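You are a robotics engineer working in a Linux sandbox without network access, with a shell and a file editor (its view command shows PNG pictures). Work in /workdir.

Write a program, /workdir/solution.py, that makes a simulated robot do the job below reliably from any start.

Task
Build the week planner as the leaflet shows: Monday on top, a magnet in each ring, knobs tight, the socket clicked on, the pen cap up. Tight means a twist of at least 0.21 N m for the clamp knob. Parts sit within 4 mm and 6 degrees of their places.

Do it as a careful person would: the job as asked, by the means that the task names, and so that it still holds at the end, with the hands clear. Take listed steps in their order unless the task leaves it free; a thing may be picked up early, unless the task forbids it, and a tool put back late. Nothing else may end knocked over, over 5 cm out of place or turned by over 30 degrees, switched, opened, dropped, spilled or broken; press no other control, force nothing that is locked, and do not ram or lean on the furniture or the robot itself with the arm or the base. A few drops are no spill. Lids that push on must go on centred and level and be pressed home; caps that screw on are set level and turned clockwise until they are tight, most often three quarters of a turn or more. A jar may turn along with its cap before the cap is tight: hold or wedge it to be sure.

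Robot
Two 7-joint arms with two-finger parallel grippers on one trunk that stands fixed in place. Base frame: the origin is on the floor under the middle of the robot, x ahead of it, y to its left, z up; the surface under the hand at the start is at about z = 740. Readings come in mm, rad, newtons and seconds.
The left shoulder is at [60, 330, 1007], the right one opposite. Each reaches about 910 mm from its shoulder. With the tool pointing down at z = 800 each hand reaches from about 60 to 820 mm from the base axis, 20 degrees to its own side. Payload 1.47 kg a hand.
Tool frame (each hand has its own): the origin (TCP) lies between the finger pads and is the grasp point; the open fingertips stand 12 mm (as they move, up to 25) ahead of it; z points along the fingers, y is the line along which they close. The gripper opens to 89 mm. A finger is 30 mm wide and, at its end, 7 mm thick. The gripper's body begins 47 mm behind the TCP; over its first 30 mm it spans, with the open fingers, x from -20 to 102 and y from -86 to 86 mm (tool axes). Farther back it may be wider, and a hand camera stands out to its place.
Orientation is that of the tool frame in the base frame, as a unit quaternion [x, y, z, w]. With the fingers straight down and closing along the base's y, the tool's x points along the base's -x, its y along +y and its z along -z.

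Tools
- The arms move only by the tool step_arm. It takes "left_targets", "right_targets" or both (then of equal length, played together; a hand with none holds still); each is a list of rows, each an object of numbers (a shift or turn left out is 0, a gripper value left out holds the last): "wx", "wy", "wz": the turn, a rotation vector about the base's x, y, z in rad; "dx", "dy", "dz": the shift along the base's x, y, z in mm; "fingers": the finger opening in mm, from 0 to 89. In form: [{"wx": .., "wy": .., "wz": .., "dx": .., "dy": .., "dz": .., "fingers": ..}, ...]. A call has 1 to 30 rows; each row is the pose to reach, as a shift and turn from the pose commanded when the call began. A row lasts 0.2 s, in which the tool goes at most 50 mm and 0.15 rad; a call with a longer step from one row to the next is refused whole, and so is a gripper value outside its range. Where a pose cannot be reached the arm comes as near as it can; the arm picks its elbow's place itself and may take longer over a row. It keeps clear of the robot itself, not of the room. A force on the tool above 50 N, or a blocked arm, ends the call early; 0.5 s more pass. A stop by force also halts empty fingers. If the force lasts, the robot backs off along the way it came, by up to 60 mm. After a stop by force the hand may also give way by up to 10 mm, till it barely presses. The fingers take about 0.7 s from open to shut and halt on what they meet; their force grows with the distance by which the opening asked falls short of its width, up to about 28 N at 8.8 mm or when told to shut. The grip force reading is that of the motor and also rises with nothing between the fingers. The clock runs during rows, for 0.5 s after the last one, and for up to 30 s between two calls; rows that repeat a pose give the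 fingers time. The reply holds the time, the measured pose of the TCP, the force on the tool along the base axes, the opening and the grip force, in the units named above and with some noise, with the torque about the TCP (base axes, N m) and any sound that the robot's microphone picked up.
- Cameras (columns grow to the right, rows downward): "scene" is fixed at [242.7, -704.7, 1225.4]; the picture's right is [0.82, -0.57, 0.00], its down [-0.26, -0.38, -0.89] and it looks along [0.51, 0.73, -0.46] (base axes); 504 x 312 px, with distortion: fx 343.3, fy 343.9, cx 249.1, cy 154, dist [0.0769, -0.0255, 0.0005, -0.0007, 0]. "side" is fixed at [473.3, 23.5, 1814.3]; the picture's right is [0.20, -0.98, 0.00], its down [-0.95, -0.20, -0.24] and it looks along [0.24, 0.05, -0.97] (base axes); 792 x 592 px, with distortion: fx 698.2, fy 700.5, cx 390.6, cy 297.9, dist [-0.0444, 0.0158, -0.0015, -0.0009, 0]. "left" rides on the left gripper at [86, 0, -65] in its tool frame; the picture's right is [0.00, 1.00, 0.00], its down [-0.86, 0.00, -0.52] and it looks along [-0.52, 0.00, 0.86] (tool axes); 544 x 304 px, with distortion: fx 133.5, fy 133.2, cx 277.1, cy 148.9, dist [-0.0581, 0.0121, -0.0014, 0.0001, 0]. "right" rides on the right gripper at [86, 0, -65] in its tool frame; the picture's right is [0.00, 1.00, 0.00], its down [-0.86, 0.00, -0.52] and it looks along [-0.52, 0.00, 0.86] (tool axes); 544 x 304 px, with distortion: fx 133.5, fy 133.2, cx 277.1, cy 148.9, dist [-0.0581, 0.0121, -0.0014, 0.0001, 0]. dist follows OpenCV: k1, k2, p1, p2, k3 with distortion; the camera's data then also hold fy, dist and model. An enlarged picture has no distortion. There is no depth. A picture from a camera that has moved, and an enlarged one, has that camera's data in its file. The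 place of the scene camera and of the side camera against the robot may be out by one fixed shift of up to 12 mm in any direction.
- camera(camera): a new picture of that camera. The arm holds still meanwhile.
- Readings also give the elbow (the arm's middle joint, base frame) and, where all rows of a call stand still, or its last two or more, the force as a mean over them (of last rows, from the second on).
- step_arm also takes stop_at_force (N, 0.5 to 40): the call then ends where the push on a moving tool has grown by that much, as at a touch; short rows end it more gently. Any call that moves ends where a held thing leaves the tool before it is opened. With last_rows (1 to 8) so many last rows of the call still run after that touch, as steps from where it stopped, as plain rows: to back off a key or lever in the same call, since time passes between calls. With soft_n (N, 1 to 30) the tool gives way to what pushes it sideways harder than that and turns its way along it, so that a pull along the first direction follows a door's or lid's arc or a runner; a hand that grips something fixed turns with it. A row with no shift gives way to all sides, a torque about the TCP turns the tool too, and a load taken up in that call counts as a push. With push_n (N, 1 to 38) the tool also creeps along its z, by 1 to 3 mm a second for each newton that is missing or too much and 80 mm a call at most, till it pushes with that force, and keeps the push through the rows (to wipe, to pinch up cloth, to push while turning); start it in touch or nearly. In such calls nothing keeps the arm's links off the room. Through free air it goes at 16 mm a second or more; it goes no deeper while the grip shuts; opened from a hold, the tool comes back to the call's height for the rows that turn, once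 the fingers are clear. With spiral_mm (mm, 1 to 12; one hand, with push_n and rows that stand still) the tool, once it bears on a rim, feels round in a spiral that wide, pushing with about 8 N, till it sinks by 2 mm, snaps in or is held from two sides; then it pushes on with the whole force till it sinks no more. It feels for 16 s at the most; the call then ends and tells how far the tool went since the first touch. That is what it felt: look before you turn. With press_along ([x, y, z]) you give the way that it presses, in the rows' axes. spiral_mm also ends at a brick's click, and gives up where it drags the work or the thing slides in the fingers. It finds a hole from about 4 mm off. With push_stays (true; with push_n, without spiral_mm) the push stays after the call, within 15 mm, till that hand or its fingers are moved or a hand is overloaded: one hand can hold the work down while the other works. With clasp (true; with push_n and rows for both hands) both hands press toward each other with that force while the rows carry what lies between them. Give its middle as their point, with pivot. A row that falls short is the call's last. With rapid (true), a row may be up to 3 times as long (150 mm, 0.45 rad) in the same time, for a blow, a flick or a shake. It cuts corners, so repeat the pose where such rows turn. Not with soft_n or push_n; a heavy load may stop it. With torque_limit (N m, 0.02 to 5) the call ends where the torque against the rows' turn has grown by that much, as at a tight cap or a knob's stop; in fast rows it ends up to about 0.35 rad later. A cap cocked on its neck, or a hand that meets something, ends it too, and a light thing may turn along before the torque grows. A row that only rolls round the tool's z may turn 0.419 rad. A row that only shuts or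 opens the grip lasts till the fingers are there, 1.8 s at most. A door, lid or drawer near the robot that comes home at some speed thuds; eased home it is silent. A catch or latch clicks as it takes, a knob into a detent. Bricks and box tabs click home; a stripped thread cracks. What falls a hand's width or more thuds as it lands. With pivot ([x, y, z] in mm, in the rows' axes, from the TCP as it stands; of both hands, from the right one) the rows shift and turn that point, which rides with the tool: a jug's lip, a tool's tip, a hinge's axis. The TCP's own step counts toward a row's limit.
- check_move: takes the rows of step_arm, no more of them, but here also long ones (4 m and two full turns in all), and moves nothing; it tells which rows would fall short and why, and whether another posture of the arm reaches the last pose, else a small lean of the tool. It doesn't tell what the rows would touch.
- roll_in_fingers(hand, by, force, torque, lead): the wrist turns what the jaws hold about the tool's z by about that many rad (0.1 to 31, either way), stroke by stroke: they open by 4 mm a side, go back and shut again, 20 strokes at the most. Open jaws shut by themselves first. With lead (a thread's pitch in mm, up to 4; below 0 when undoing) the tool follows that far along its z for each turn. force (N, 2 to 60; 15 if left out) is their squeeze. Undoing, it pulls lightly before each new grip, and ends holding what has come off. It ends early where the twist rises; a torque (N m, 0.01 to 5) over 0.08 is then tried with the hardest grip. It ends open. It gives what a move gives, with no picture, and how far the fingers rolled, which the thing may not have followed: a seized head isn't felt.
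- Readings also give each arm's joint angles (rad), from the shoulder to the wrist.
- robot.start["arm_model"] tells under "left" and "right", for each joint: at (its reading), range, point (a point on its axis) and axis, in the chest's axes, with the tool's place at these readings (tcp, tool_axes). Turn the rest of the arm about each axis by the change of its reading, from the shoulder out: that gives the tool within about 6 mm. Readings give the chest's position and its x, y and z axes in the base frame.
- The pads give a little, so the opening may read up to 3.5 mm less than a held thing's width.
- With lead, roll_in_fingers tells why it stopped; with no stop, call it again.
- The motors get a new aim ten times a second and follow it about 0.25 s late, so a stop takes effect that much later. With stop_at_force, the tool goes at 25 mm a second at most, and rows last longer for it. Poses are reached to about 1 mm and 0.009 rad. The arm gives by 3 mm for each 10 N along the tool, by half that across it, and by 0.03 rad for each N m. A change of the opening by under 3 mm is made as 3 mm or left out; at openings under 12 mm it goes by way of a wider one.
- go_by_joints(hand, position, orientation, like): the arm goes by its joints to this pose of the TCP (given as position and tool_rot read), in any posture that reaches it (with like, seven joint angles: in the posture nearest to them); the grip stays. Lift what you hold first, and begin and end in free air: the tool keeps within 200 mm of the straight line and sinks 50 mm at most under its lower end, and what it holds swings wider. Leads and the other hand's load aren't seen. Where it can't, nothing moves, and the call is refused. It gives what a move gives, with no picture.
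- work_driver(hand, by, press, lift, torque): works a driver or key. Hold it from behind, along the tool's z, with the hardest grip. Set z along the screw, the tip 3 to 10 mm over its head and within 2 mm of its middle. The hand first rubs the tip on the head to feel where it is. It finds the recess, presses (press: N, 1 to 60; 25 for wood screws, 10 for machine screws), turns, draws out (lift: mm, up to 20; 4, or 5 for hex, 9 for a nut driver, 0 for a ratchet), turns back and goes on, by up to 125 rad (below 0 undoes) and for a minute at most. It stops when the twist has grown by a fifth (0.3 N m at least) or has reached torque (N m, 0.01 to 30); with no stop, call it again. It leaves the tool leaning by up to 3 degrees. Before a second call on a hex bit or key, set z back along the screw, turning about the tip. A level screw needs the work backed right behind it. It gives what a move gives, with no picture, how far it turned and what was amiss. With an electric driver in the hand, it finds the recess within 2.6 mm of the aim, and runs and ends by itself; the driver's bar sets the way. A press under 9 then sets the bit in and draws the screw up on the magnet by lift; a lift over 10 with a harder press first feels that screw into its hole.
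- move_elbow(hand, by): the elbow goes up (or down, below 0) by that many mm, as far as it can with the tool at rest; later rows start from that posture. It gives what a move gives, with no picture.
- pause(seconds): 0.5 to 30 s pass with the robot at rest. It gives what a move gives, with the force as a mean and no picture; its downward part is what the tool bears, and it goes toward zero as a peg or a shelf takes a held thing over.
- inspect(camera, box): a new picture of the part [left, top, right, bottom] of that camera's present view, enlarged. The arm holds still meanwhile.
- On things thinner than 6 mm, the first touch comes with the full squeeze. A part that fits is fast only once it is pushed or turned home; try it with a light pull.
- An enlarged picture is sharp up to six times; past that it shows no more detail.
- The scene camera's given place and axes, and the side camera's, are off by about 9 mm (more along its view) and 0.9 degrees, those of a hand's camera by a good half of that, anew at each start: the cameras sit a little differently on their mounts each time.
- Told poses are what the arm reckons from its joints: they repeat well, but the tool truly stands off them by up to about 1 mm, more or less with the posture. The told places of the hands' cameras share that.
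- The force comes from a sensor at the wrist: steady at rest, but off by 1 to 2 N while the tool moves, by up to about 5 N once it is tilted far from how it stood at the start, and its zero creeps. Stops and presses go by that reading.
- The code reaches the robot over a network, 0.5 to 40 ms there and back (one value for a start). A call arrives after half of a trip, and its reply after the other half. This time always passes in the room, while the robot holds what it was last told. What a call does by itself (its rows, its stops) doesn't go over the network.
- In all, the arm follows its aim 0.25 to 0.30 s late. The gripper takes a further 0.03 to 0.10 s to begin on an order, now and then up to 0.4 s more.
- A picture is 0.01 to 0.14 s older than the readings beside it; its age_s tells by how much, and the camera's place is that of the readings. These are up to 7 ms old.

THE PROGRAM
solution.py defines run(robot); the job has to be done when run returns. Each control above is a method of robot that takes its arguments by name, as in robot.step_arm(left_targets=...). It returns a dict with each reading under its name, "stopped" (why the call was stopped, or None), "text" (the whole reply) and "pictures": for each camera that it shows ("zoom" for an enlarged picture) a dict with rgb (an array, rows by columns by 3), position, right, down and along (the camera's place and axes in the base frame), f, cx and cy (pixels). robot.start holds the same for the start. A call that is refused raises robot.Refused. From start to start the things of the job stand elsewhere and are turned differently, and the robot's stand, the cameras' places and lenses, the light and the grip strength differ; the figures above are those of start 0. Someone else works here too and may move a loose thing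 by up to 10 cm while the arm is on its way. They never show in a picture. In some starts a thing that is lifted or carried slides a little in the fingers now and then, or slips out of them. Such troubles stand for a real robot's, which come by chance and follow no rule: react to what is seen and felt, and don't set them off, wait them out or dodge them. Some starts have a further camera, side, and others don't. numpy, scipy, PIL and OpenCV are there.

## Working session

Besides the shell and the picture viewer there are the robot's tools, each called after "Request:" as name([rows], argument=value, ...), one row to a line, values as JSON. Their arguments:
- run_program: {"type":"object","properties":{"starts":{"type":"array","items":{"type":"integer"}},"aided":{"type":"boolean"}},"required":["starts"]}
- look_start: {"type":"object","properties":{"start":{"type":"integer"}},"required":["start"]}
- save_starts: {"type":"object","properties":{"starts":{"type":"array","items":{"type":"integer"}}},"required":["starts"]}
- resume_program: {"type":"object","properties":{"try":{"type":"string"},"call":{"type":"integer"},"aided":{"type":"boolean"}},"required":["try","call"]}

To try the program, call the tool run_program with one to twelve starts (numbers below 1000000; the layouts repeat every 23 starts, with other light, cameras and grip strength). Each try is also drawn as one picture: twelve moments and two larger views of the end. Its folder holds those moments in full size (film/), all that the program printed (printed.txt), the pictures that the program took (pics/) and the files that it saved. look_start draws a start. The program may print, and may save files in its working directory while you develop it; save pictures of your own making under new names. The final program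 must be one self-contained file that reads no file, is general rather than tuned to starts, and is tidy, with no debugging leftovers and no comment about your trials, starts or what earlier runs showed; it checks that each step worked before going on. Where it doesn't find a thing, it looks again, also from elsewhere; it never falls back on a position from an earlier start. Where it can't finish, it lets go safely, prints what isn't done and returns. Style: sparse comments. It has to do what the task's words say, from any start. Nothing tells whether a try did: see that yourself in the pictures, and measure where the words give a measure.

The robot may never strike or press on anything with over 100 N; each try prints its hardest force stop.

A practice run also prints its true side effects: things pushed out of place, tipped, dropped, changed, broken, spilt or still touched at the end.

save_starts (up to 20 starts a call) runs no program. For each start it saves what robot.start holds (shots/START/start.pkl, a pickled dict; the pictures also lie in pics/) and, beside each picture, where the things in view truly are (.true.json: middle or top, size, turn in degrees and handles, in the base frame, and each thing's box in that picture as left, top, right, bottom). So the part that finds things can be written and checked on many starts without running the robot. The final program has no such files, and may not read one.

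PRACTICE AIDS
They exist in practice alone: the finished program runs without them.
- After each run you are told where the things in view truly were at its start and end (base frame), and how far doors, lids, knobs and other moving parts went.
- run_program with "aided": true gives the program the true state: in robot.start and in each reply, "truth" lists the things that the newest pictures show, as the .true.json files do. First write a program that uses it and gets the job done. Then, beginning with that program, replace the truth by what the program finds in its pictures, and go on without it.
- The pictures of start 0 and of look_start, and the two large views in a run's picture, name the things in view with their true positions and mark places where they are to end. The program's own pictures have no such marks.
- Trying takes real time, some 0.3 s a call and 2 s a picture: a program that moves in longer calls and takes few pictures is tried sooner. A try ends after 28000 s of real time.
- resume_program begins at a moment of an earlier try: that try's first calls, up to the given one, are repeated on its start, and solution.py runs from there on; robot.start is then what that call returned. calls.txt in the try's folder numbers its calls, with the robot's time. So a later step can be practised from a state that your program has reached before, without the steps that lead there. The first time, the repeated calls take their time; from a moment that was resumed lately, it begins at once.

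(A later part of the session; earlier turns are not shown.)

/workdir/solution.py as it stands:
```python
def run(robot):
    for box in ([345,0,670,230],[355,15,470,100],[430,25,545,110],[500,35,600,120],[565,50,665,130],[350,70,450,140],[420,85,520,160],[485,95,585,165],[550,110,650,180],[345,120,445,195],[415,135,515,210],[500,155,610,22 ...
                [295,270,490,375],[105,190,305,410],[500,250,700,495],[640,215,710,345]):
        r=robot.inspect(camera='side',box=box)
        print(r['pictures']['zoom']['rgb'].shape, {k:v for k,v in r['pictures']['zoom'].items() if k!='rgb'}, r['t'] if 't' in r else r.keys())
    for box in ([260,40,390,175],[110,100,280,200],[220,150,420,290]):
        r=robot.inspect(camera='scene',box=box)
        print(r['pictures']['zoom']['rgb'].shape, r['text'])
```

View /workdir/tmp/a.png

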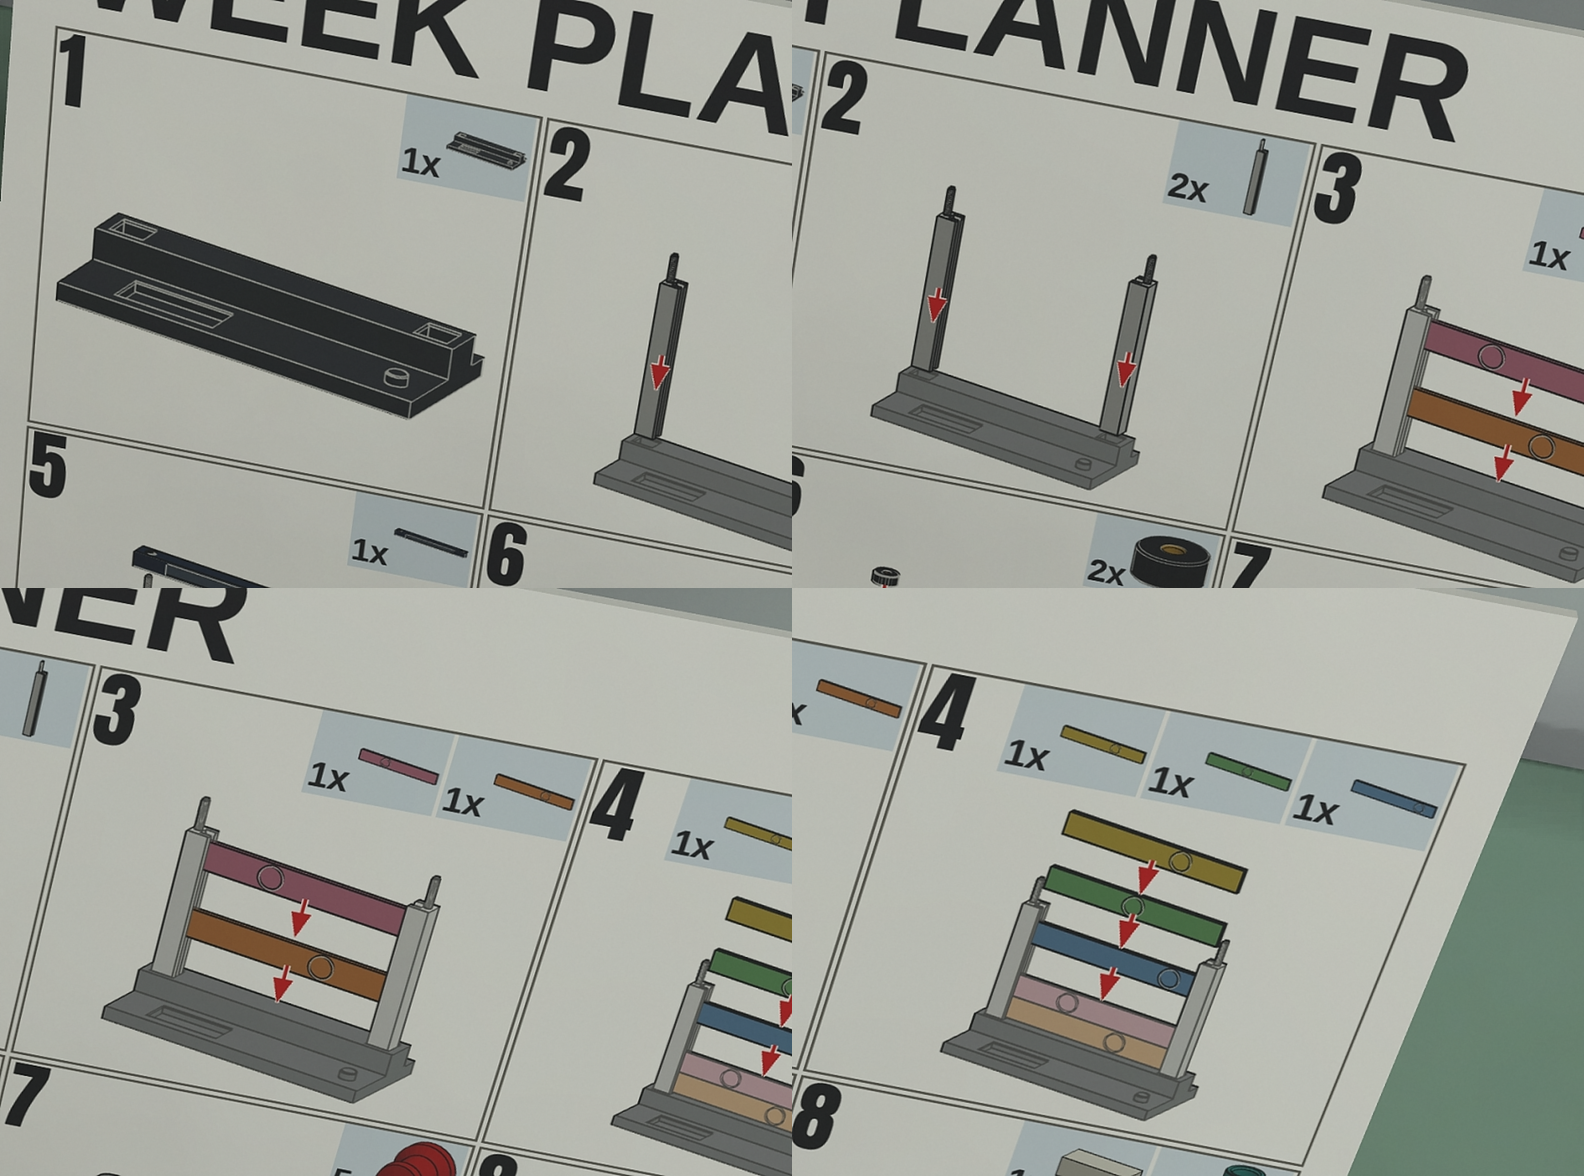

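View /workdir/tmp/b.png

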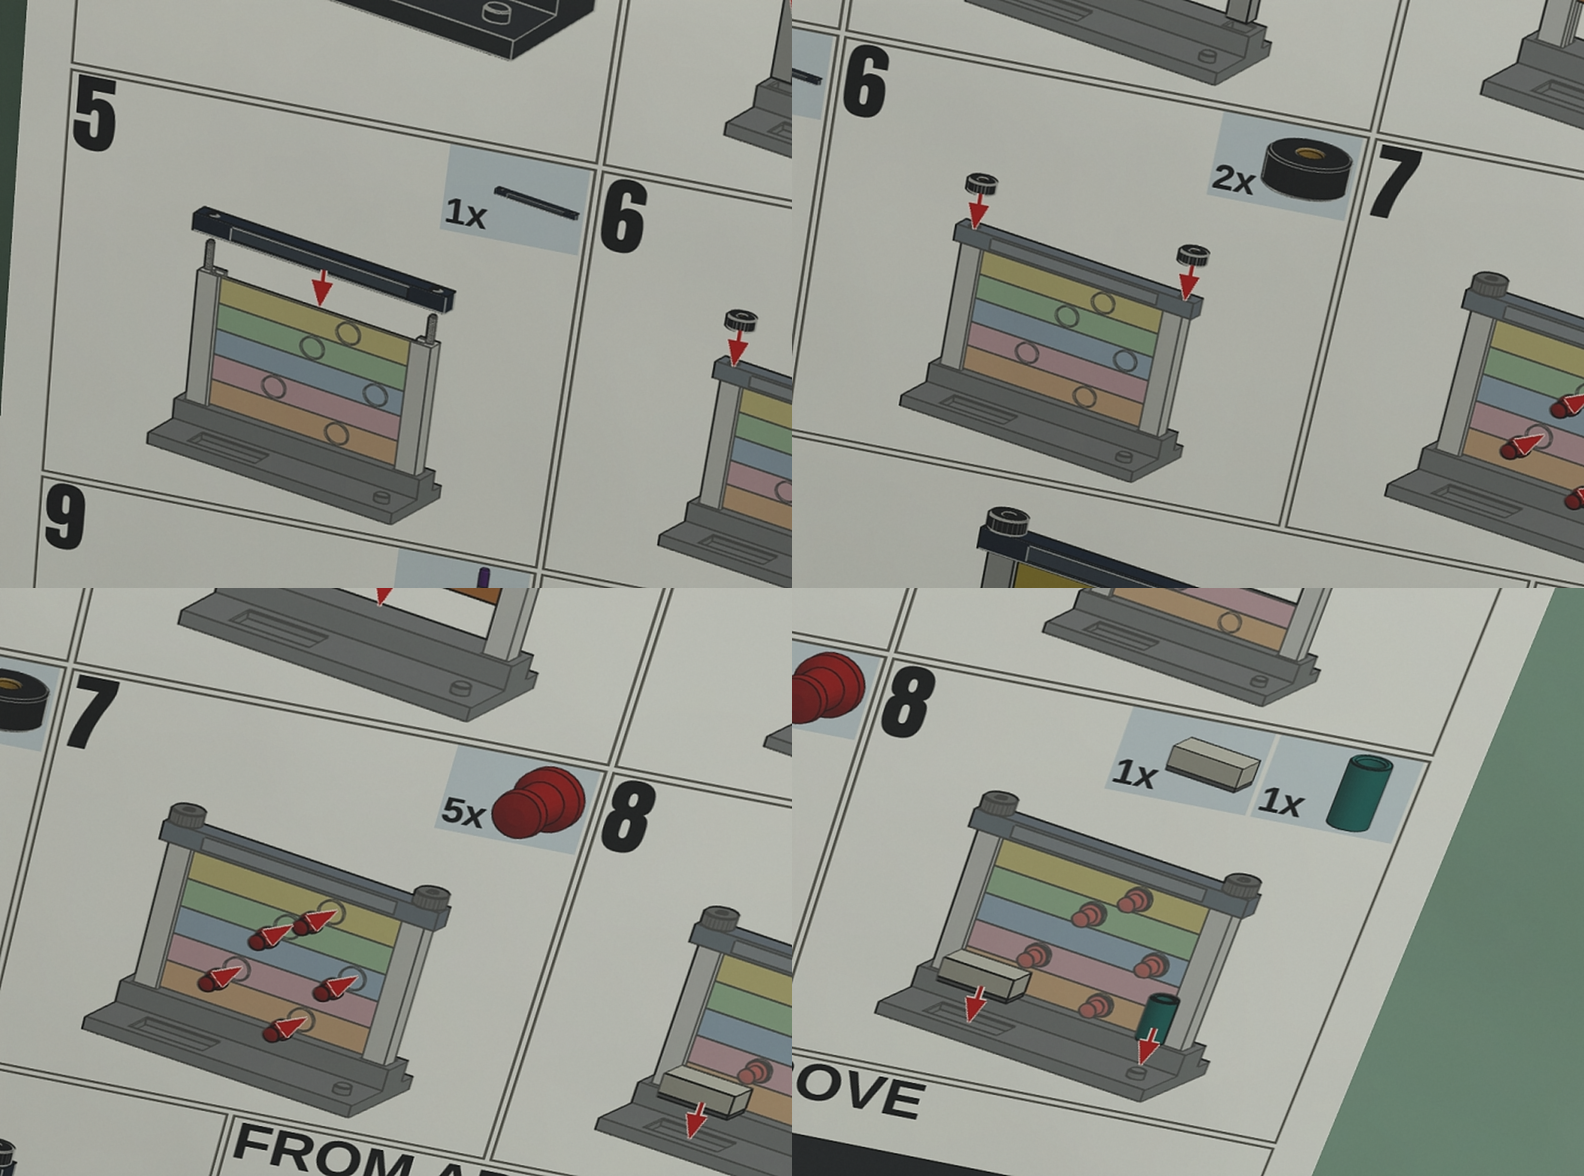

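View /workdir/tmp/c.png

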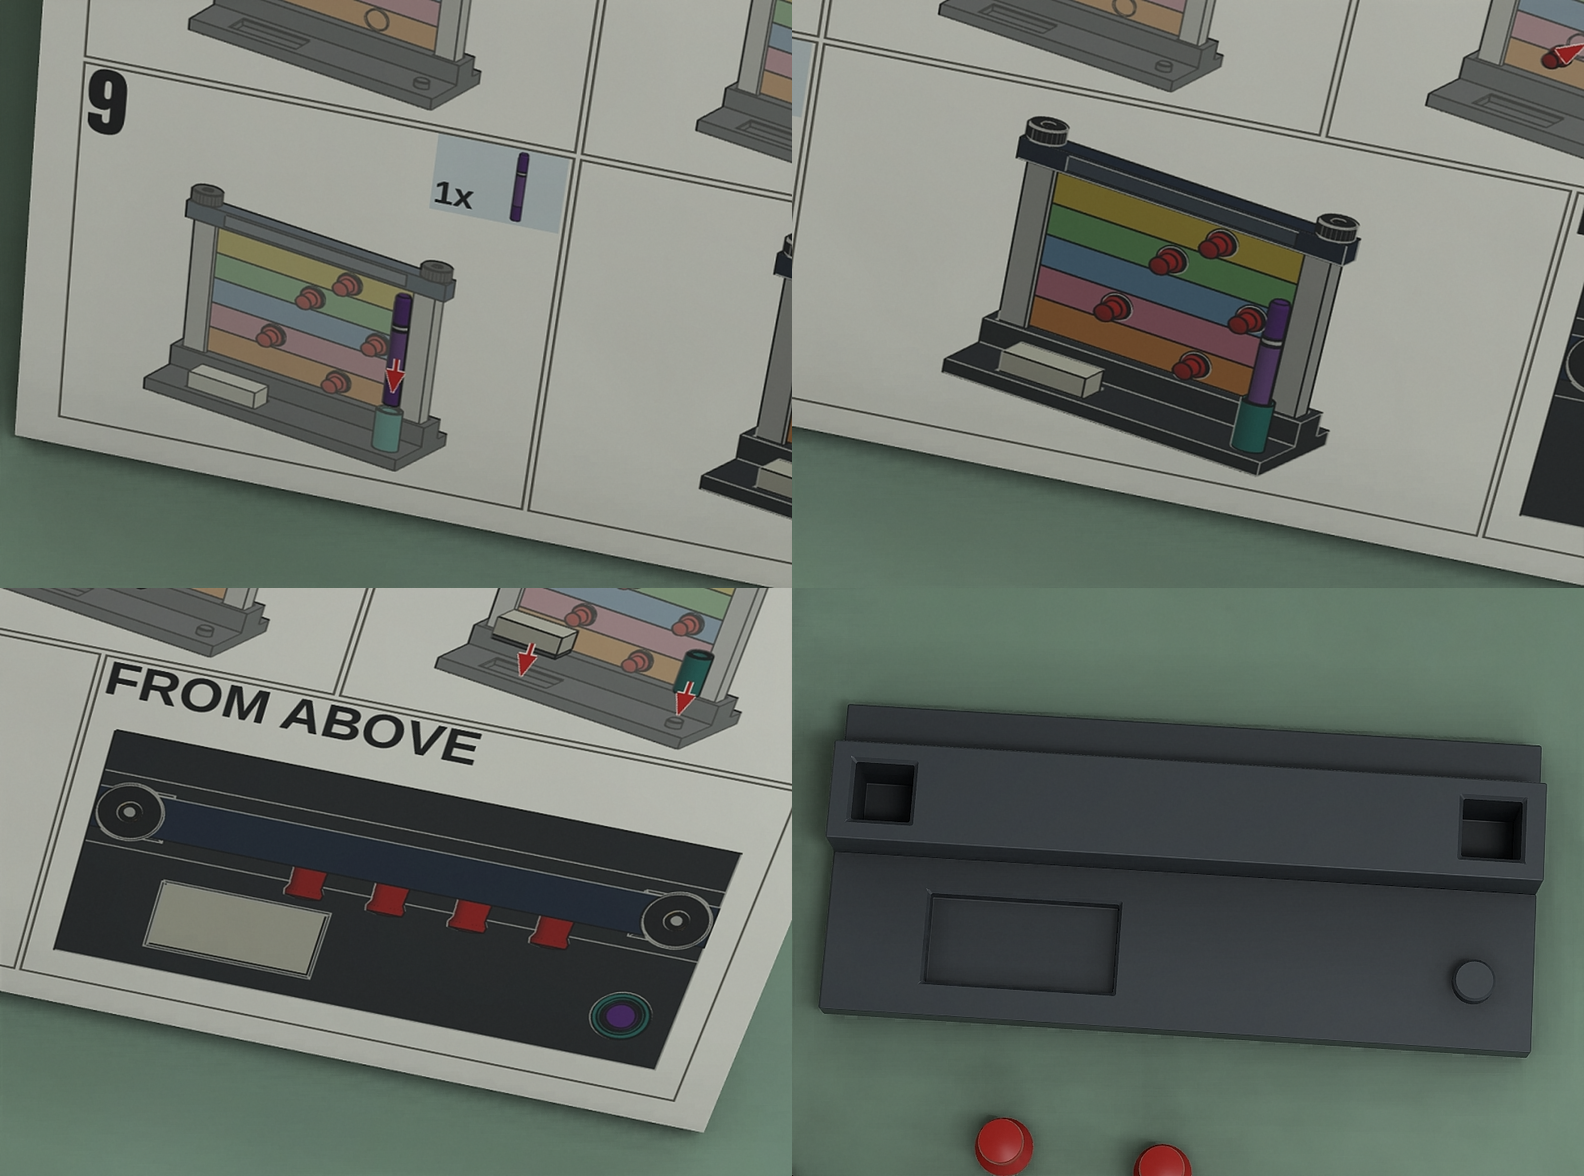

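```bash
cd /workdir; python3 - <<'E'
import cv2, numpy as np
L=lambda i:cv2.imread(f'runs/003_start0/pics/{i:03d}_zoom.png')
cv2.imwrite('tmp/a.png',np.vstack([np.hstack([L(14),L(15)]),np.hstack([cv2.resize(L(18),(792,492)),cv2.resize(L(19),(792,492))])]))
import json
for s in range(30):
    T={}
    for c in ('side','scene','left','right'):
        for t in json.load(open(f'shots/{s}/pics/000_{c}.true.json'))['things']:
            T[(t['name'],tuple(t['centre']))]=t
    print(s, len(T), sorted(set(k[0] for k in T)) if s==0 else '')
    for n in ('planner base','grooved post','head rail','day strip','planner pen','mini eraser'):
        print('   ',n[-5:],' '.join('(%d,%d,%d y%d t%d)'%(*t['centre'],t['yaw'],t['tilt']) for k,t in T.items() if k[0]==n),end='')
    print()
    print('    other',set(k[0] for k in T)-set(('planner base','grooved post','head rail','day strip','planner pen','mini eraser','pin magnet')))
    if s>=22: break
E
```

```text
0 16 ['day strip', 'grooved post', 'head rail', 'mini eraser', 'pin magnet', 'planner base', 'planner pen']
     base (698,77,760 y-81 t0)     post (729,-130,751 y-76 t90) (659,-221,751 y-94 t90)     rail (656,-276,750 y-3 t0)    strip (716,355,759 y-90 t0) (537,368,755 y-92 t0) (758,366,759 y-84 t0) (609,347,759 y-74 t0) (665,370,759 y-90 t0)    r pen (825,320,751 y-180 t90)    raser (911,-341,753 y-33 t0)
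    other set()
1 16 
     base (703,21,760 y-62 t0)     post (691,-155,751 y-90 t90) (689,-228,751 y-89 t90)     rail (645,-279,750 y3 t0)    strip (775,368,755 y-89 t0) (576,314,755 y-66 t0) (752,355,759 y-90 t0) (644,355,759 y-90 t0) (680,355,759 y-90 t0)    r pen (825,320,751 y-180 t90)    raser (886,-358,753 y-17 t0)
    other set()
2 16 
     base (751,15,760 y-97 t0)     post (712,-163,751 y-94 t90) (682,-213,751 y-92 t90)     rail (696,-277,750 y0 t0)    strip (717,368,759 y-90 t0) (551,309,755 y-90 t0) (775,346,755 y-91 t0) (644,355,759 y-90 t0) (667,373,759 y-90 t0)    r pen (825,320,751 y-180 t90)    raser (788,-344,753 y-16 t0)
    other set()
3 16 
     base (717,73,760 y-92 t0)     post (635,-172,751 y-91 t90) (637,-126,751 y-87 t90)     rail (643,-276,750 y-4 t0)    strip (716,363,759 y-90 t0) (569,366,755 y-80 t0) (785,372,743 y-88 t90) (635,338,759 y-96 t0) (680,369,759 y-90 t0)    r pen (825,320,751 y-180 t90)    raser (882,-248,753 y2 t0)
    other set()
4 16 
     base (733,80,760 y-95 t0)     post (625,-131,751 y-104 t90) (671,-219,751 y-84 t90)     rail (726,-279,750 y-2 t0)    strip (716,355,759 y-90 t0) (538,365,755 y-98 t0) (771,364,755 y-88 t0) (629,351,759 y-88 t0) (680,355,759 y-90 t0)    r pen (825,320,751 y-180 t90)    raser (897,-353,753 y-17 t0)
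    other set()
5 16 
     base (692,45,760 y-93 t0)     post (622,-154,751 y-86 t90) (617,-217,751 y-94 t90)     rail (706,-267,750 y-1 t0)    strip (782,381,755 y-93 t0) (547,319,755 y-104 t0) (752,355,759 y-90 t0) (625,362,759 y-88 t0) (689,338,759 y-84 t0)    r pen (825,320,751 y-180 t90)    raser (905,-245,753 y2 t0)
    other set()
6 16 
     base (715,41,760 y-112 t0)     post (742,-152,751 y-89 t90) (679,-207,751 y-92 t90)     rail (748,-273,750 y6 t0)    strip (716,355,759 y-90 t0) (536,356,755 y-81 t0) (773,363,755 y-91 t0) (628,345,759 y-92 t0) (662,341,759 y-88 t0)    r pen (825,320,751 y-180 t90)    raser (773,-349,753 y-16 t0)
    other set()
7 16 
     base (699,53,760 y-115 t0)     post (714,-154,751 y-82 t90) (696,-228,751 y-89 t90)     rail (666,-284,750 y4 t0)    strip (729,360,759 y-90 t0) (553,373,755 y-90 t0) (787,340,743 y-91 t90) (573,353,743 y-90 t90) (671,333,759 y-105 t0)    r pen (825,320,751 y-180 t90)    raser (879,-278,753 y-8 t0)
    other set()
8 16 
     base (712,63,760 y-103 t0)     post (620,-153,751 y-86 t90) (701,-216,751 y-86 t90)     rail (674,-272,750 y0 t0)    strip (716,355,759 y-90 t0) (556,355,755 y-92 t0) (859,355,755 y-90 t0) (520,284,755 y-90 t0) (642,356,759 y-74 t0)    r pen (825,320,751 y-180 t90)    raser (867,-357,753 y23 t0)
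    other set()
9 16 
     base (791,38,760 y-88 t0)     post (670,-137,751 y-85 t90) (682,-205,751 y-98 t90)     rail (751,-281,750 y1 t0)    strip (716,355,759 y-90 t0) (544,331,755 y-88 t0) (773,369,755 y-91 t0) (623,358,759 y-92 t0) (680,355,759 y-90 t0)    r pen (825,320,751 y-180 t90)    raser (829,-356,753 y10 t0)
    other set()
10 16 
     base (765,61,760 y-98 t0)     post (729,-162,751 y-84 t90) (690,-214,751 y-91 t90)     rail (713,-274,750 y-5 t0)    strip (716,355,759 y-90 t0) (566,308,755 y-79 t0) (778,349,755 y-97 t0) (644,355,759 y-90 t0) (680,355,759 y-90 t0)    r pen (825,320,751 y-180 t90)    raser (770,-376,753 y9 t0)
    other set()
11 16 
     base (700,74,760 y-112 t0)     post (689,-129,751 y-95 t90) (614,-200,751 y-100 t90)     rail (709,-272,750 y5 t0)    strip (716,355,759 y-90 t0) (577,353,755 y-94 t0) (788,362,755 y-86 t0) (644,355,759 y-90 t0) (680,355,759 y-90 t0)    r pen (825,320,751 y-180 t90)    raser (804,-356,753 y35 t0)
    other set()
12 16 
     base (715,46,760 y-82 t0)     post (751,-145,751 y-98 t90) (706,-211,751 y-87 t90)     rail (787,-288,750 y-1 t0)    strip (729,356,759 y-90 t0) (578,347,743 y-90 t90) (774,380,755 y-89 t0) (541,359,755 y-96 t0) (627,376,759 y-92 t0)    r pen (825,320,751 y-180 t90)    raser (820,-369,753 y-25 t0)
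    other set()
13 16 
     base (715,34,760 y-76 t0)     post (727,-156,751 y-95 t90) (692,-228,751 y-88 t90)     rail (688,-289,750 y-2 t0)    strip (716,355,759 y-90 t0) (544,294,755 y-71 t0) (752,355,759 y-90 t0) (640,379,759 y-96 t0) (680,355,759 y-90 t0)    r pen (825,320,751 y-180 t90)    raser (823,-379,753 y27 t0)
    other set()
14 16 
     base (748,31,760 y-105 t0)     post (719,-170,751 y-92 t90) (753,-218,751 y-88 t90)     rail (700,-272,750 y2 t0)    strip (729,356,759 y-90 t0) (573,326,755 y-96 t0) (781,393,755 y-88 t0) (637,354,759 y-96 t0) (680,355,759 y-90 t0)    r pen (825,320,751 y-180 t90)    raser (779,-375,753 y-3 t0)
    other set()
15 16 
     base (692,75,760 y-79 t0)     post (612,-155,751 y-80 t90) (750,-226,751 y-89 t90)     rail (660,-275,750 y4 t0)    strip (716,355,759 y-90 t0) (556,358,755 y-70 t0) (859,265,755 y-89 t0) (626,372,759 y-87 t0) (680,355,759 y-90 t0)    r pen (825,320,751 y-180 t90)    raser (781,-349,753 y-2 t0)
    other set()
16 16 
     base (721,75,760 y-76 t0)     post (740,-115,751 y-85 t90) (615,-215,751 y-93 t90)     rail (696,-272,750 y-2 t0)    strip (788,375,755 y-93 t0) (578,382,755 y-101 t0) (752,355,759 y-90 t0) (644,355,759 y-90 t0) (680,355,759 y-90 t0)    r pen (825,320,751 y-180 t90)    raser (836,-363,753 y19 t0)
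    other set()
17 16 
     base (749,69,760 y-94 t0)     post (712,-163,751 y-91 t90) (662,-217,751 y-87 t90)     rail (754,-284,750 y0 t0)    strip (716,355,759 y-90 t0) (540,353,755 y-79 t0) (771,370,755 y-91 t0) (623,330,759 y-93 t0) (658,340,759 y-90 t0)    r pen (825,320,751 y-180 t90)    raser (812,-345,753 y-30 t0)
    other set()
18 16 
     base (692,52,760 y-85 t0)     post (634,-132,751 y-95 t90) (772,-213,751 y-91 t90)     rail (733,-279,750 y7 t0)    strip (717,334,759 y-90 t0) (522,356,755 y-90 t0) (785,399,755 y-89 t0) (598,359,759 y-68 t0) (680,355,759 y-90 t0)    r pen (825,320,751 y-180 t90)    raser (834,-353,753 y29 t0)
    other set()
19 16 
     base (769,75,760 y-70 t0)     post (619,-118,751 y-100 t90) (769,-221,751 y-87 t90)     rail (638,-270,750 y0 t0)    strip (716,355,759 y-90 t0) (543,331,755 y-71 t0) (775,384,755 y-85 t0) (626,363,759 y-92 t0) (658,365,759 y-90 t0)    r pen (825,320,751 y-180 t90)    raser (900,-327,753 y-38 t0)
    other set()
20 16 
     base (701,28,760 y-93 t0)     post (751,-145,751 y-93 t90) (673,-227,751 y-89 t90)     rail (694,-285,750 y-5 t0)    strip (716,355,759 y-90 t0) (575,337,755 y-93 t0) (786,342,743 y-95 t90) (624,350,759 y-92 t0) (680,355,759 y-90 t0)    r pen (825,320,751 y-180 t90)    raser (904,-353,753 y-36 t0)
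    other set()
21 16 
     base (748,59,760 y-62 t0)     post (760,-147,751 y-90 t90) (779,-231,751 y-90 t90)     rail (685,-270,750 y0 t0)    strip (717,360,759 y-90 t0) (558,360,755 y-110 t0) (776,340,755 y-93 t0) (628,355,759 y-90 t0) (681,381,759 y-90 t0)    r pen (825,320,751 y-180 t90)    raser (805,-338,753 y-7 t0)
    other set()
22 16 
     base (706,70,760 y-102 t0)     post (679,-136,751 y-105 t90) (692,-221,751 y-96 t90)     rail (691,-274,750 y0 t0)    strip (716,355,759 y-90 t0) (535,348,755 y-102 t0) (783,361,755 y-82 t0) (608,356,759 y-90 t0) (662,356,759 y-87 t0)    r pen (825,320,751 y-180 t90)    raser (845,-336,753 y-7 t0)
    other set()
```

View /workdir/tmp/a.png

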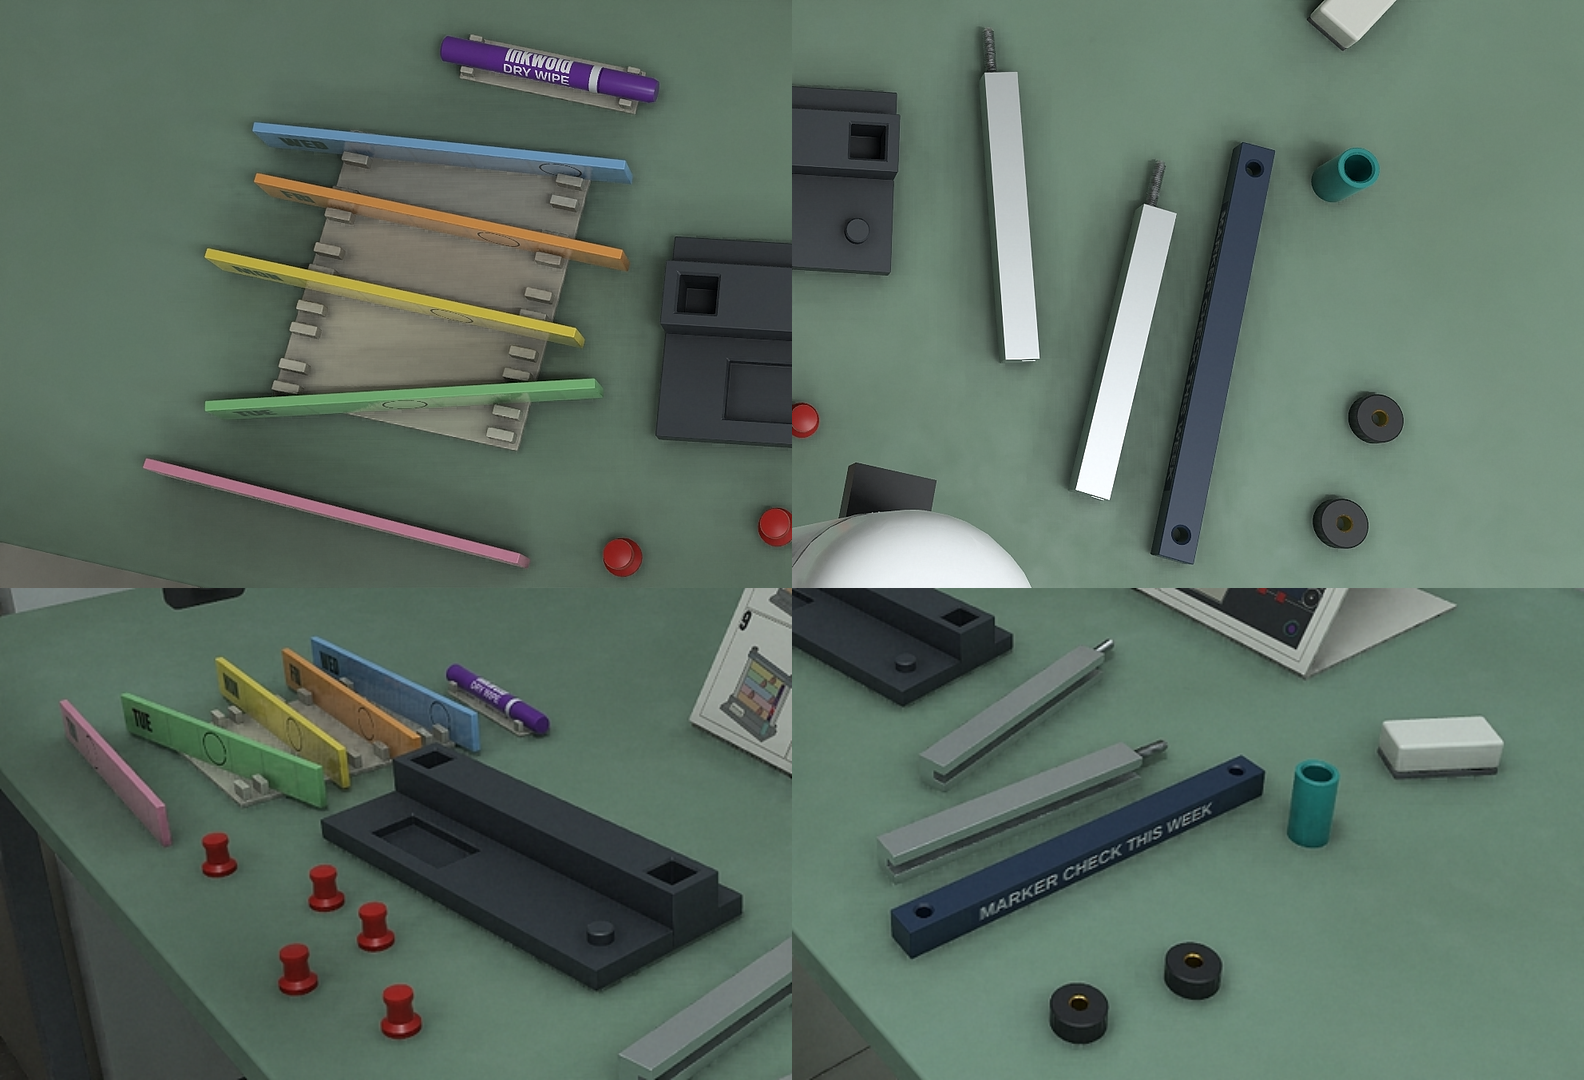

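```bash
cd /workdir
cat > kin.py <<'E'
import numpy as np, pickle
from scipy.spatial.transform import Rotation as Rot
def rot(v): return Rot.from_rotvec(v).as_matrix()
class Kin:
    def __init__(s,m,chest):
        s.at=np.array(m['at']); s.rng=np.array(m['range']); s.pt=np.array(m['point'])+chest; s.ax=np.array(m['axis']); s.ax/=np.linalg.norm(s.ax,axis=1)[:,None]
        s.tcp=np.array(m['tcp'])+chest; s.R0=Rot.from_matrix(np.array(m['tool_axes']).T).as_matrix()
    def fk(s,q):
        R=np.eye(3); t=np.zeros(3); P=[];A=[]
        for i in range(7):
            P.append(R@s.pt[i]+t); A.append(R@s.ax[i])
            r=rot(s.ax[i]*(q[i]-s.at[i])); t=R@(s.pt[i]-r@s.pt[i])+t; R=R@r
        return R@s.tcp+t,R@s.R0,np.array(P),np.array(A)
    def ik(s,p,R,q,n=150):
        q=np.array(q,float)
        for k in range(n):
            p1,R1,P,A=s.fk(q)
            e=np.r_[p-p1,300*Rot.from_matrix(R@R1.T).as_rotvec()]
            if np.linalg.norm(e)<0.2: break
            J=np.vstack([np.cross(A,p1-P).T,300*A.T])
            d=J.T@np.linalg.solve(J@J.T+100*np.eye(6),e); d*=min(1,0.3/np.abs(d).max())
            q=np.clip(q+d,s.rng[:,0]+0.03,s.rng[:,1]-0.03)
        return q,np.linalg.norm(e)
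def load(n=0):
    s=pickle.load(open(f'/workdir/shots/{n}/start.pkl','rb'))
    return {h:Kin(s['arm_model'][h],np.array(s['chest position'])) for h in ('left','right')},s
def tool(yaw=0,pitch=0):
    return rot([0,0,np.radians(yaw)])@rot([0,-np.radians(pitch),0])@np.diag([1.,-1,-1])
E
python3 - <<'E'
from kin import *
K,s=load()
for h in K:
    k=K[h]; p,R,P,A=k.fk(np.zeros(7)); print(h,p.round(1),R.round(2).tolist()); print(P.round(1).tolist()); print(A.round(2).tolist())
k=K['right']
for z in (760,960,990,1020):
  for pitch in (0,10,20,30):
    out=[]
    for y in (-330,-200,-100,0,100):
        x=500;q=np.array([0.5,0.3,0,1.5,0,1.2,0.5])
        while True:
            q1,e=k.ik(np.array([x,y,z]),tool(0,pitch),q)
            if e>0.5: break
            q=q1;x+=5
        out.append(x-5)
    print(z,pitch,out)
for n in range(30):
    K,s=load(n); print(n,s['chest position'],s['left_position'],s['right_position'],s['left_tool_rot'],s['right_tool_rot'],s['pictures']['scene']['position'],s['pictures']['left']['f'],s['pictures']['right']['f'],s['pictures']['left']['rgb'].shape) if n%3==0 else 0
E
```

```text
left [ -41.3  330.1 1889.3] [[-1.0, 0.0, -0.0], [-0.0, -1.0, 0.0], [-0.0, 0.0, 1.0]]
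[[59.9, 330.1, 1007.0], [59.9, 330.1, 1007.0], [59.9, 330.1, 1300.0], [112.3, 330.1, 1300.0], [34.8, 330.1, 1642.5], [34.8, 330.1, 1642.5], [-41.2, 330.1, 1739.5]]
[[0.0, 0.0, -1.0], [0.0, 1.0, 0.0], [0.0, 0.0, -1.0], [-0.0, 1.0, 0.0], [0.0, 0.0, -1.0], [-0.0, 1.0, -0.0], [0.0, -0.0, -1.0]]
right [ -41.2 -329.9 1889.2] [[-1.0, 0.0, -0.0], [-0.0, -1.0, 0.0], [-0.0, 0.0, 1.0]]
[[59.9, -329.9, 1007.0], [59.9, -329.9, 1007.0], [59.9, -329.9, 1300.0], [112.4, -329.9, 1300.0], [34.9, -329.9, 1642.5], [34.9, -329.9, 1642.5], [-41.2, -329.9, 1739.4]]
[[0.0, 0.0, 1.0], [-0.0, 1.0, 0.0], [-0.0, -0.0, 1.0], [-0.0, 1.0, 0.0], [0.0, -0.0, 1.0], [-0.0, 1.0, 0.0], [-0.0, 0.0, 1.0]]
760 0 [785, 770, 745, 705, 640]
760 10 [825, 815, 785, 745, 685]
760 20 [860, 850, 825, 785, 720]
760 30 [890, 750, 855, 815, 755]
960 0 [750, 740, 710, 670, 600]
960 10 [800, 785, 760, 715, 650]
960 20 [845, 830, 805, 760, 695]
960 30 [885, 870, 845, 800, 740]
990 0 [740, 730, 700, 655, 590]
990 10 [790, 775, 750, 705, 635]
990 20 [835, 820, 795, 750, 685]
990 30 [875, 865, 840, 795, 730]
1020 0 [730, 715, 690, 640, 575]
1020 10 [775, 765, 735, 690, 625]
1020 20 [825, 810, 785, 740, 670]
1020 30 [870, 855, 830, 785, 720]
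0 [-0.1, 0.1, 1007.0] [399.1, 233.9, 1038.1] [460.0, -50.7, 1034.5] [0.0, 1.0, 0.001, 0.001] [0.0, 1.0, 0.0, 0.0] [ 242.7 -704.7 1225.4] 133.5 133.5 (304, 544, 3)
3 [0.0, -0.1, 1007.1] [399.6, 233.1, 1095.4] [453.2, -92.2, 1052.0] [0.0, 1.0, 0.0, 0.0] [0.0, 1.0, 0.0, 0.0] [ 118.   733.9 1057.7] 133.5 133.5 (304, 544, 3)
6 [0.0, 0.0, 1007.0] [412.4, 210.2, 1022.8] [456.0, -78.7, 1037.8] [0.0, 1.0, 0.001, 0.0] [0.0, 1.0, 0.0, 0.0] [ 297.5  832.1 1194.9] 133.5 133.5 (304, 544, 3)
9 [-0.0, 0.0, 1007.0] [357.8, 293.4, 1096.2] [440.8, -140.6, 1059.4] [0.0, 1.0, 0.0, 0.001] [0.0, 1.0, 0.0, 0.0] [ 259.  -718.5 1205.9] 133.5 133.5 (304, 544, 3)
12 [-0.1, -0.1, 1007.0] [388.8, 252.5, 1094.9] [461.6, -34.8, 998.4] [-0.001, 1.0, 0.0, 0.001] [0.0, 1.0, 0.0, 0.0] [ 491.7  878.6 1268.2] 133.5 133.5 (304, 544, 3)
15 [-0.1, -0.2, 1006.9] [467.0, 331.1, 986.1] [454.3, -87.8, 1018.2] [-0.002, 1.0, 0.0, 0.0] [0.0, 1.0, 0.0, 0.0] [ 207.3  794.7 1051.6] 133.5 133.5 (304, 544, 3)
18 [-0.1, -0.1, 1006.7] [470.1, 261.7, 1019.9] [447.8, -113.8, 996.8] [0.001, 1.0, 0.0, -0.001] [-0.001, 1.0, 0.0, -0.001] [ 447.1  923.6 1176.2] 133.5 133.5 (304, 544, 3)
21 [0.0, -0.1, 1007.1] [398.7, 235.2, 1095.1] [458.6, -68.1, 1010.2] [0.0, 1.0, 0.0, 0.0] [0.001, 1.0, 0.0, 0.0] [ 300.1  808.8 1260.1] 133.5 133.5 (304, 544, 3)
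24 [0.1, 0.0, 1007.2] [451.4, 269.6, 1019.5] [378.9, -98.1, 1079.4] [0.0, 1.0, 0.0, 0.0] [0.0, 1.0, -0.002, -0.001] [ 361.3  890.4 1063.7] 133.5 133.5 (304, 544, 3)
27 [0.0, -0.1, 1007.1] [561.3, 343.6, 989.2] [383.0, -81.7, 1078.7] [0.0, 1.0, 0.002, 0.0] [0.0, 1.0, 0.0, 0.0] [ 118.7 -594.6 1237.7] 133.5 133.5 (304, 544, 3)
```

Request:
save_starts(starts=[100,1001,5003,20004,77777,123456,500001,999999,31,47,64,250])

```text
shots/100: start.pkl, pics/000_scene.true.json, pics/000_right.true.json, pics/000_left.true.json, pics/000_side.true.json
shots/1001: start.pkl, pics/000_scene.true.json, pics/000_right.true.json, pics/000_left.true.json, pics/000_side.true.json
shots/5003: start.pkl, pics/000_scene.true.json, pics/000_right.true.json, pics/000_left.true.json, pics/000_side.true.json
shots/20004: start.pkl, pics/000_scene.true.json, pics/000_right.true.json, pics/000_left.true.json, pics/000_side.true.json
shots/77777: start.pkl, pics/000_scene.true.json, pics/000_right.true.json, pics/000_left.true.json, pics/000_side.true.json
shots/123456: start.pkl, pics/000_scene.true.json, pics/000_right.true.json, pics/000_left.true.json, pics/000_side.true.json
shots/500001: start.pkl, pics/000_scene.true.json, pics/000_right.true.json, pics/000_left.true.json, pics/000_side.true.json
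shots/999999: start.pkl, pics/000_scene.true.json, pics/000_right.true.json, pics/000_left.true.json, pics/000_side.true.json
shots/31: start.pkl, pics/000_scene.true.json, pics/000_right.true.json, pics/000_left.true.json, pics/000_side.true.json
shots/47: start.pkl, pics/000_scene.true.json, pics/000_right.true.json, pics/000_left.true.json, pics/000_side.true.json
shots/64: start.pkl, pics/000_scene.true.json, pics/000_right.true.json, pics/000_left.true.json, pics/000_side.true.json
shots/250: start.pkl, pics/000_scene.true.json, pics/000_right.true.json, pics/000_left.true.json, pics/000_side.true.json
```

```bash
cd /workdir; python3 - <<'E'
import json
for s in (0,23,1,24,47,2,25,100,8,31,1001,12,5003,999999,5):
    T=json.load(open(f'shots/{s}/pics/000_side.true.json'))['things']
    print(s,s%23,[(t['centre'],t['yaw']) for t in T[:2]])
import numpy as np
for s in range(23):
    T={}
    for c in ('side','scene','left','right'):
        for t in json.load(open(f'shots/{s}/pics/000_{c}.true.json'))['things']:
            if t['name']=='pin magnet': T[tuple(t['centre'][:2])]=t
    print(s,[tuple(int(a) for a in k) for k in sorted(T,key=lambda k:k[1])])
E
cat > core0.py <<'E'
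import numpy as np, cv2, pickle
from scipy.spatial.transform import Rotation as Rot
def rot(v): return Rot.from_rotvec(np.array(v,float)).as_matrix()
def rvec(R): return Rot.from_matrix(R).as_rotvec()
def tool(yaw=0,pitch=0,roll=0):
    return rot([0,0,np.radians(yaw)])@rot([0,-np.radians(pitch),0])@np.diag([1.,-1,-1])@rot([0,0,np.radians(roll)])
class B:
    def __init__(s,robot):
        s.r=robot; s.last=robot.start; s.log=[]
    def pose(s,h):
        return np.array(s.last[h+'_position']),Rot.from_quat(s.last[h+'_tool_rot']).as_matrix()
    def rows(s,h,p,R,f=None,step=40,ang=0.13):
        p0,R0=s.pose(h); p=np.array(p,float); R=R0 if R is None else R
        d=p-p0; w=rvec(R@R0.T); n=int(max(1,np.ceil(np.linalg.norm(d)/step),np.ceil(np.linalg.norm(w)/ang)))
        out=[]
        for i in range(1,n+1):
            a=i/n; r=dict(zip(('dx','dy','dz','wx','wy','wz'),map(float,np.r_[d*a,w*a])))
            if f is not None: r['fingers']=f
            out.append(r)
        return out
    def move(s,h,p,R=None,f=None,step=40,ang=0.13,**k):
        while True:
            rows=s.rows(h,p,R,f,step,ang)
            s.last=s.r.step_arm(**{h+'_targets':rows[:30]},**k)
            if len(rows)<=30 or s.last['stopped']: break
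        p1,R1=s.pose(h)
        print('move',h,np.round(p,1),'err',(p1-p).round(1),'' if R is None else np.degrees(rvec(R1@R.T)).round(2),'F',s.last[h+'_wrist_force'],'T',s.last[h+'_ft_torque'],'w',s.last[h+'_grip_width'],'q',s.last[h+'_joint angles'],s.last['stopped'] or '')
        return s.last
    def grip(s,h,f):
        s.last=s.r.step_arm(**{h+'_targets':[{'fingers':f}]*2})
        print('grip',h,f,s.last[h+'_grip_width'],s.last[h+'_gripper_force'],s.last[h+'_wrist_force'],s.last['stopped'] or '')
    def pic(s,c,box=None,h=None):
        r=s.r.camera(camera=c) if box is None else s.r.inspect(camera=c,box=list(box))
        p=r['pictures'][c if box is None else 'zoom']
        if c in('left','right'): p['tool']=s.pose(c)
        p['truth']=r.get('truth'); p['cam']=c
        s.log.append(p); return p
    def save(s): pickle.dump(s.log,open('log.pkl','wb'))
E
cat core0.py - > solution.py <<'E'
def run(robot):
    b=B(robot)
    print(robot.start.keys())
    r=robot.step_arm(left_targets=[{'dz':10}]); print(r['text']); print(r.keys(), r['pictures'].keys()); b.last=r
    r=robot.check_move(right_targets=[{'wz':1.5},{'wz':3.14}]); print(r)
    r=robot.check_move(right_targets=[{'wz':-1.5},{'wz':-3.14}]); print(r['text'])
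    r=robot.go_by_joints(hand='right',position=[450,-200,1000],orientation=list(Rot.from_matrix(tool(0,20)).as_quat()),like=[0.3,0,0,1.5,0,1.2,0.3]); print(r['text']); b.last=r
    r=robot.go_by_joints(hand='left',position=[450,300,1000],orientation=list(Rot.from_matrix(tool(0,20)).as_quat()),like=[0.0,0,0,1.5,0,1.2,0.0]); print(r['text']); b.last=r
    b.move('right',[600,-200,1000],tool(0,30)); b.pic('right'); b.pic('right',(136,0,408,152))
    b.move('left',[600,300,1000],tool(0,30)); b.pic('left'); b.pic('left',(136,0,408,152))
    b.pic('side'); b.pic('scene')
    b.grip('right',0); b.pic('right',(200,100,352,250)); b.grip('right',30); b.pic('right',(200,100,352,250)); 
    b.move('right',[630,0,900],tool(0,30),89); b.pic('right'); b.pic('right',(136,0,408,152))
    b.pic('scene',(0,0,252,156))
    b.save()
E
```

```text
0 0 [([698.0, 77.0, 760.0], -81.0), ([729.0, -130.0, 751.0], -76.0)]
23 0 [([698.0, 77.0, 760.0], -81.0), ([729.0, -130.0, 751.0], -76.0)]
1 1 [([703.0, 21.0, 760.0], -62.0), ([691.0, -155.0, 751.0], -90.0)]
24 1 [([703.0, 21.0, 760.0], -62.0), ([691.0, -155.0, 751.0], -90.0)]
47 1 [([703.0, 21.0, 760.0], -62.0), ([691.0, -155.0, 751.0], -90.0)]
2 2 [([751.0, 15.0, 760.0], -97.0), ([712.0, -163.0, 751.0], -94.0)]
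25 2 [([751.0, 15.0, 760.0], -97.0), ([712.0, -163.0, 751.0], -94.0)]
100 8 [([712.0, 63.0, 760.0], -103.0), ([620.0, -153.0, 751.0], -86.0)]
8 8 [([712.0, 63.0, 760.0], -103.0), ([620.0, -153.0, 751.0], -86.0)]
31 8 [([712.0, 63.0, 760.0], -103.0), ([620.0, -153.0, 751.0], -86.0)]
1001 12 [([715.0, 46.0, 760.0], -82.0), ([751.0, -145.0, 751.0], -98.0)]
12 12 [([715.0, 46.0, 760.0], -82.0), ([751.0, -145.0, 751.0], -98.0)]
5003 12 [([715.0, 46.0, 760.0], -82.0), ([751.0, -145.0, 751.0], -98.0)]
999999 5 [([692.0, 45.0, 760.0], -93.0), ([622.0, -154.0, 751.0], -86.0)]
5 5 [([692.0, 45.0, 760.0], -93.0), ([622.0, -154.0, 751.0], -86.0)]
0 [(557, -29), (530, 45), (587, 61), (584, 122), (548, 205)]
1 [(521, -87), (542, -5), (536, 33), (524, 100), (528, 147)]
2 [(619, -29), (648, 44), (570, 105), (526, 140), (630, 192)]
3 [(603, -2), (555, 38), (527, 92), (575, 111), (557, 162)]
4 [(599, -50), (516, -43), (600, 6), (525, 154), (603, 189)]
5 [(520, -87), (550, 8), (530, 87), (590, 140), (542, 154)]
6 [(540, -59), (570, 15), (513, 76), (575, 97), (541, 194)]
7 [(535, -97), (555, -9), (531, 46), (531, 94), (559, 146)]
8 [(538, -41), (535, 16), (555, 70), (596, 131), (543, 140)]
9 [(674, 1), (554, 13), (519, 61), (663, 63), (682, 169)]
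10 [(607, -47), (535, -12), (651, 59), (521, 86), (602, 134)]
11 [(514, -58), (544, 17), (517, 62), (552, 124), (534, 180)]
12 [(598, -134), (605, -17), (596, 77), (600, 124), (561, 170)]
13 [(594, -75), (516, -2), (525, 41), (587, 122), (519, 143)]
14 [(606, -69), (535, -62), (623, 55), (552, 89), (603, 171)]
15 [(510, -73), (536, 0), (558, 48), (514, 53), (567, 199)]
16 [(581, -129), (554, -21), (532, 57), (531, 100), (537, 165)]
17 [(582, -76), (609, -27), (577, 31), (606, 119), (649, 157)]
18 [(560, -58), (517, -20), (542, 35), (512, 122), (547, 174)]
19 [(634, -40), (630, 11), (572, 65), (616, 75), (569, 194)]
20 [(592, -10), (522, 0), (575, 33), (514, 46), (552, 84)]
21 [(609, -132), (592, -8), (512, 32), (565, 86), (569, 153)]
22 [(530, -80), (573, -13), (515, 76), (578, 81), (551, 146)]
```

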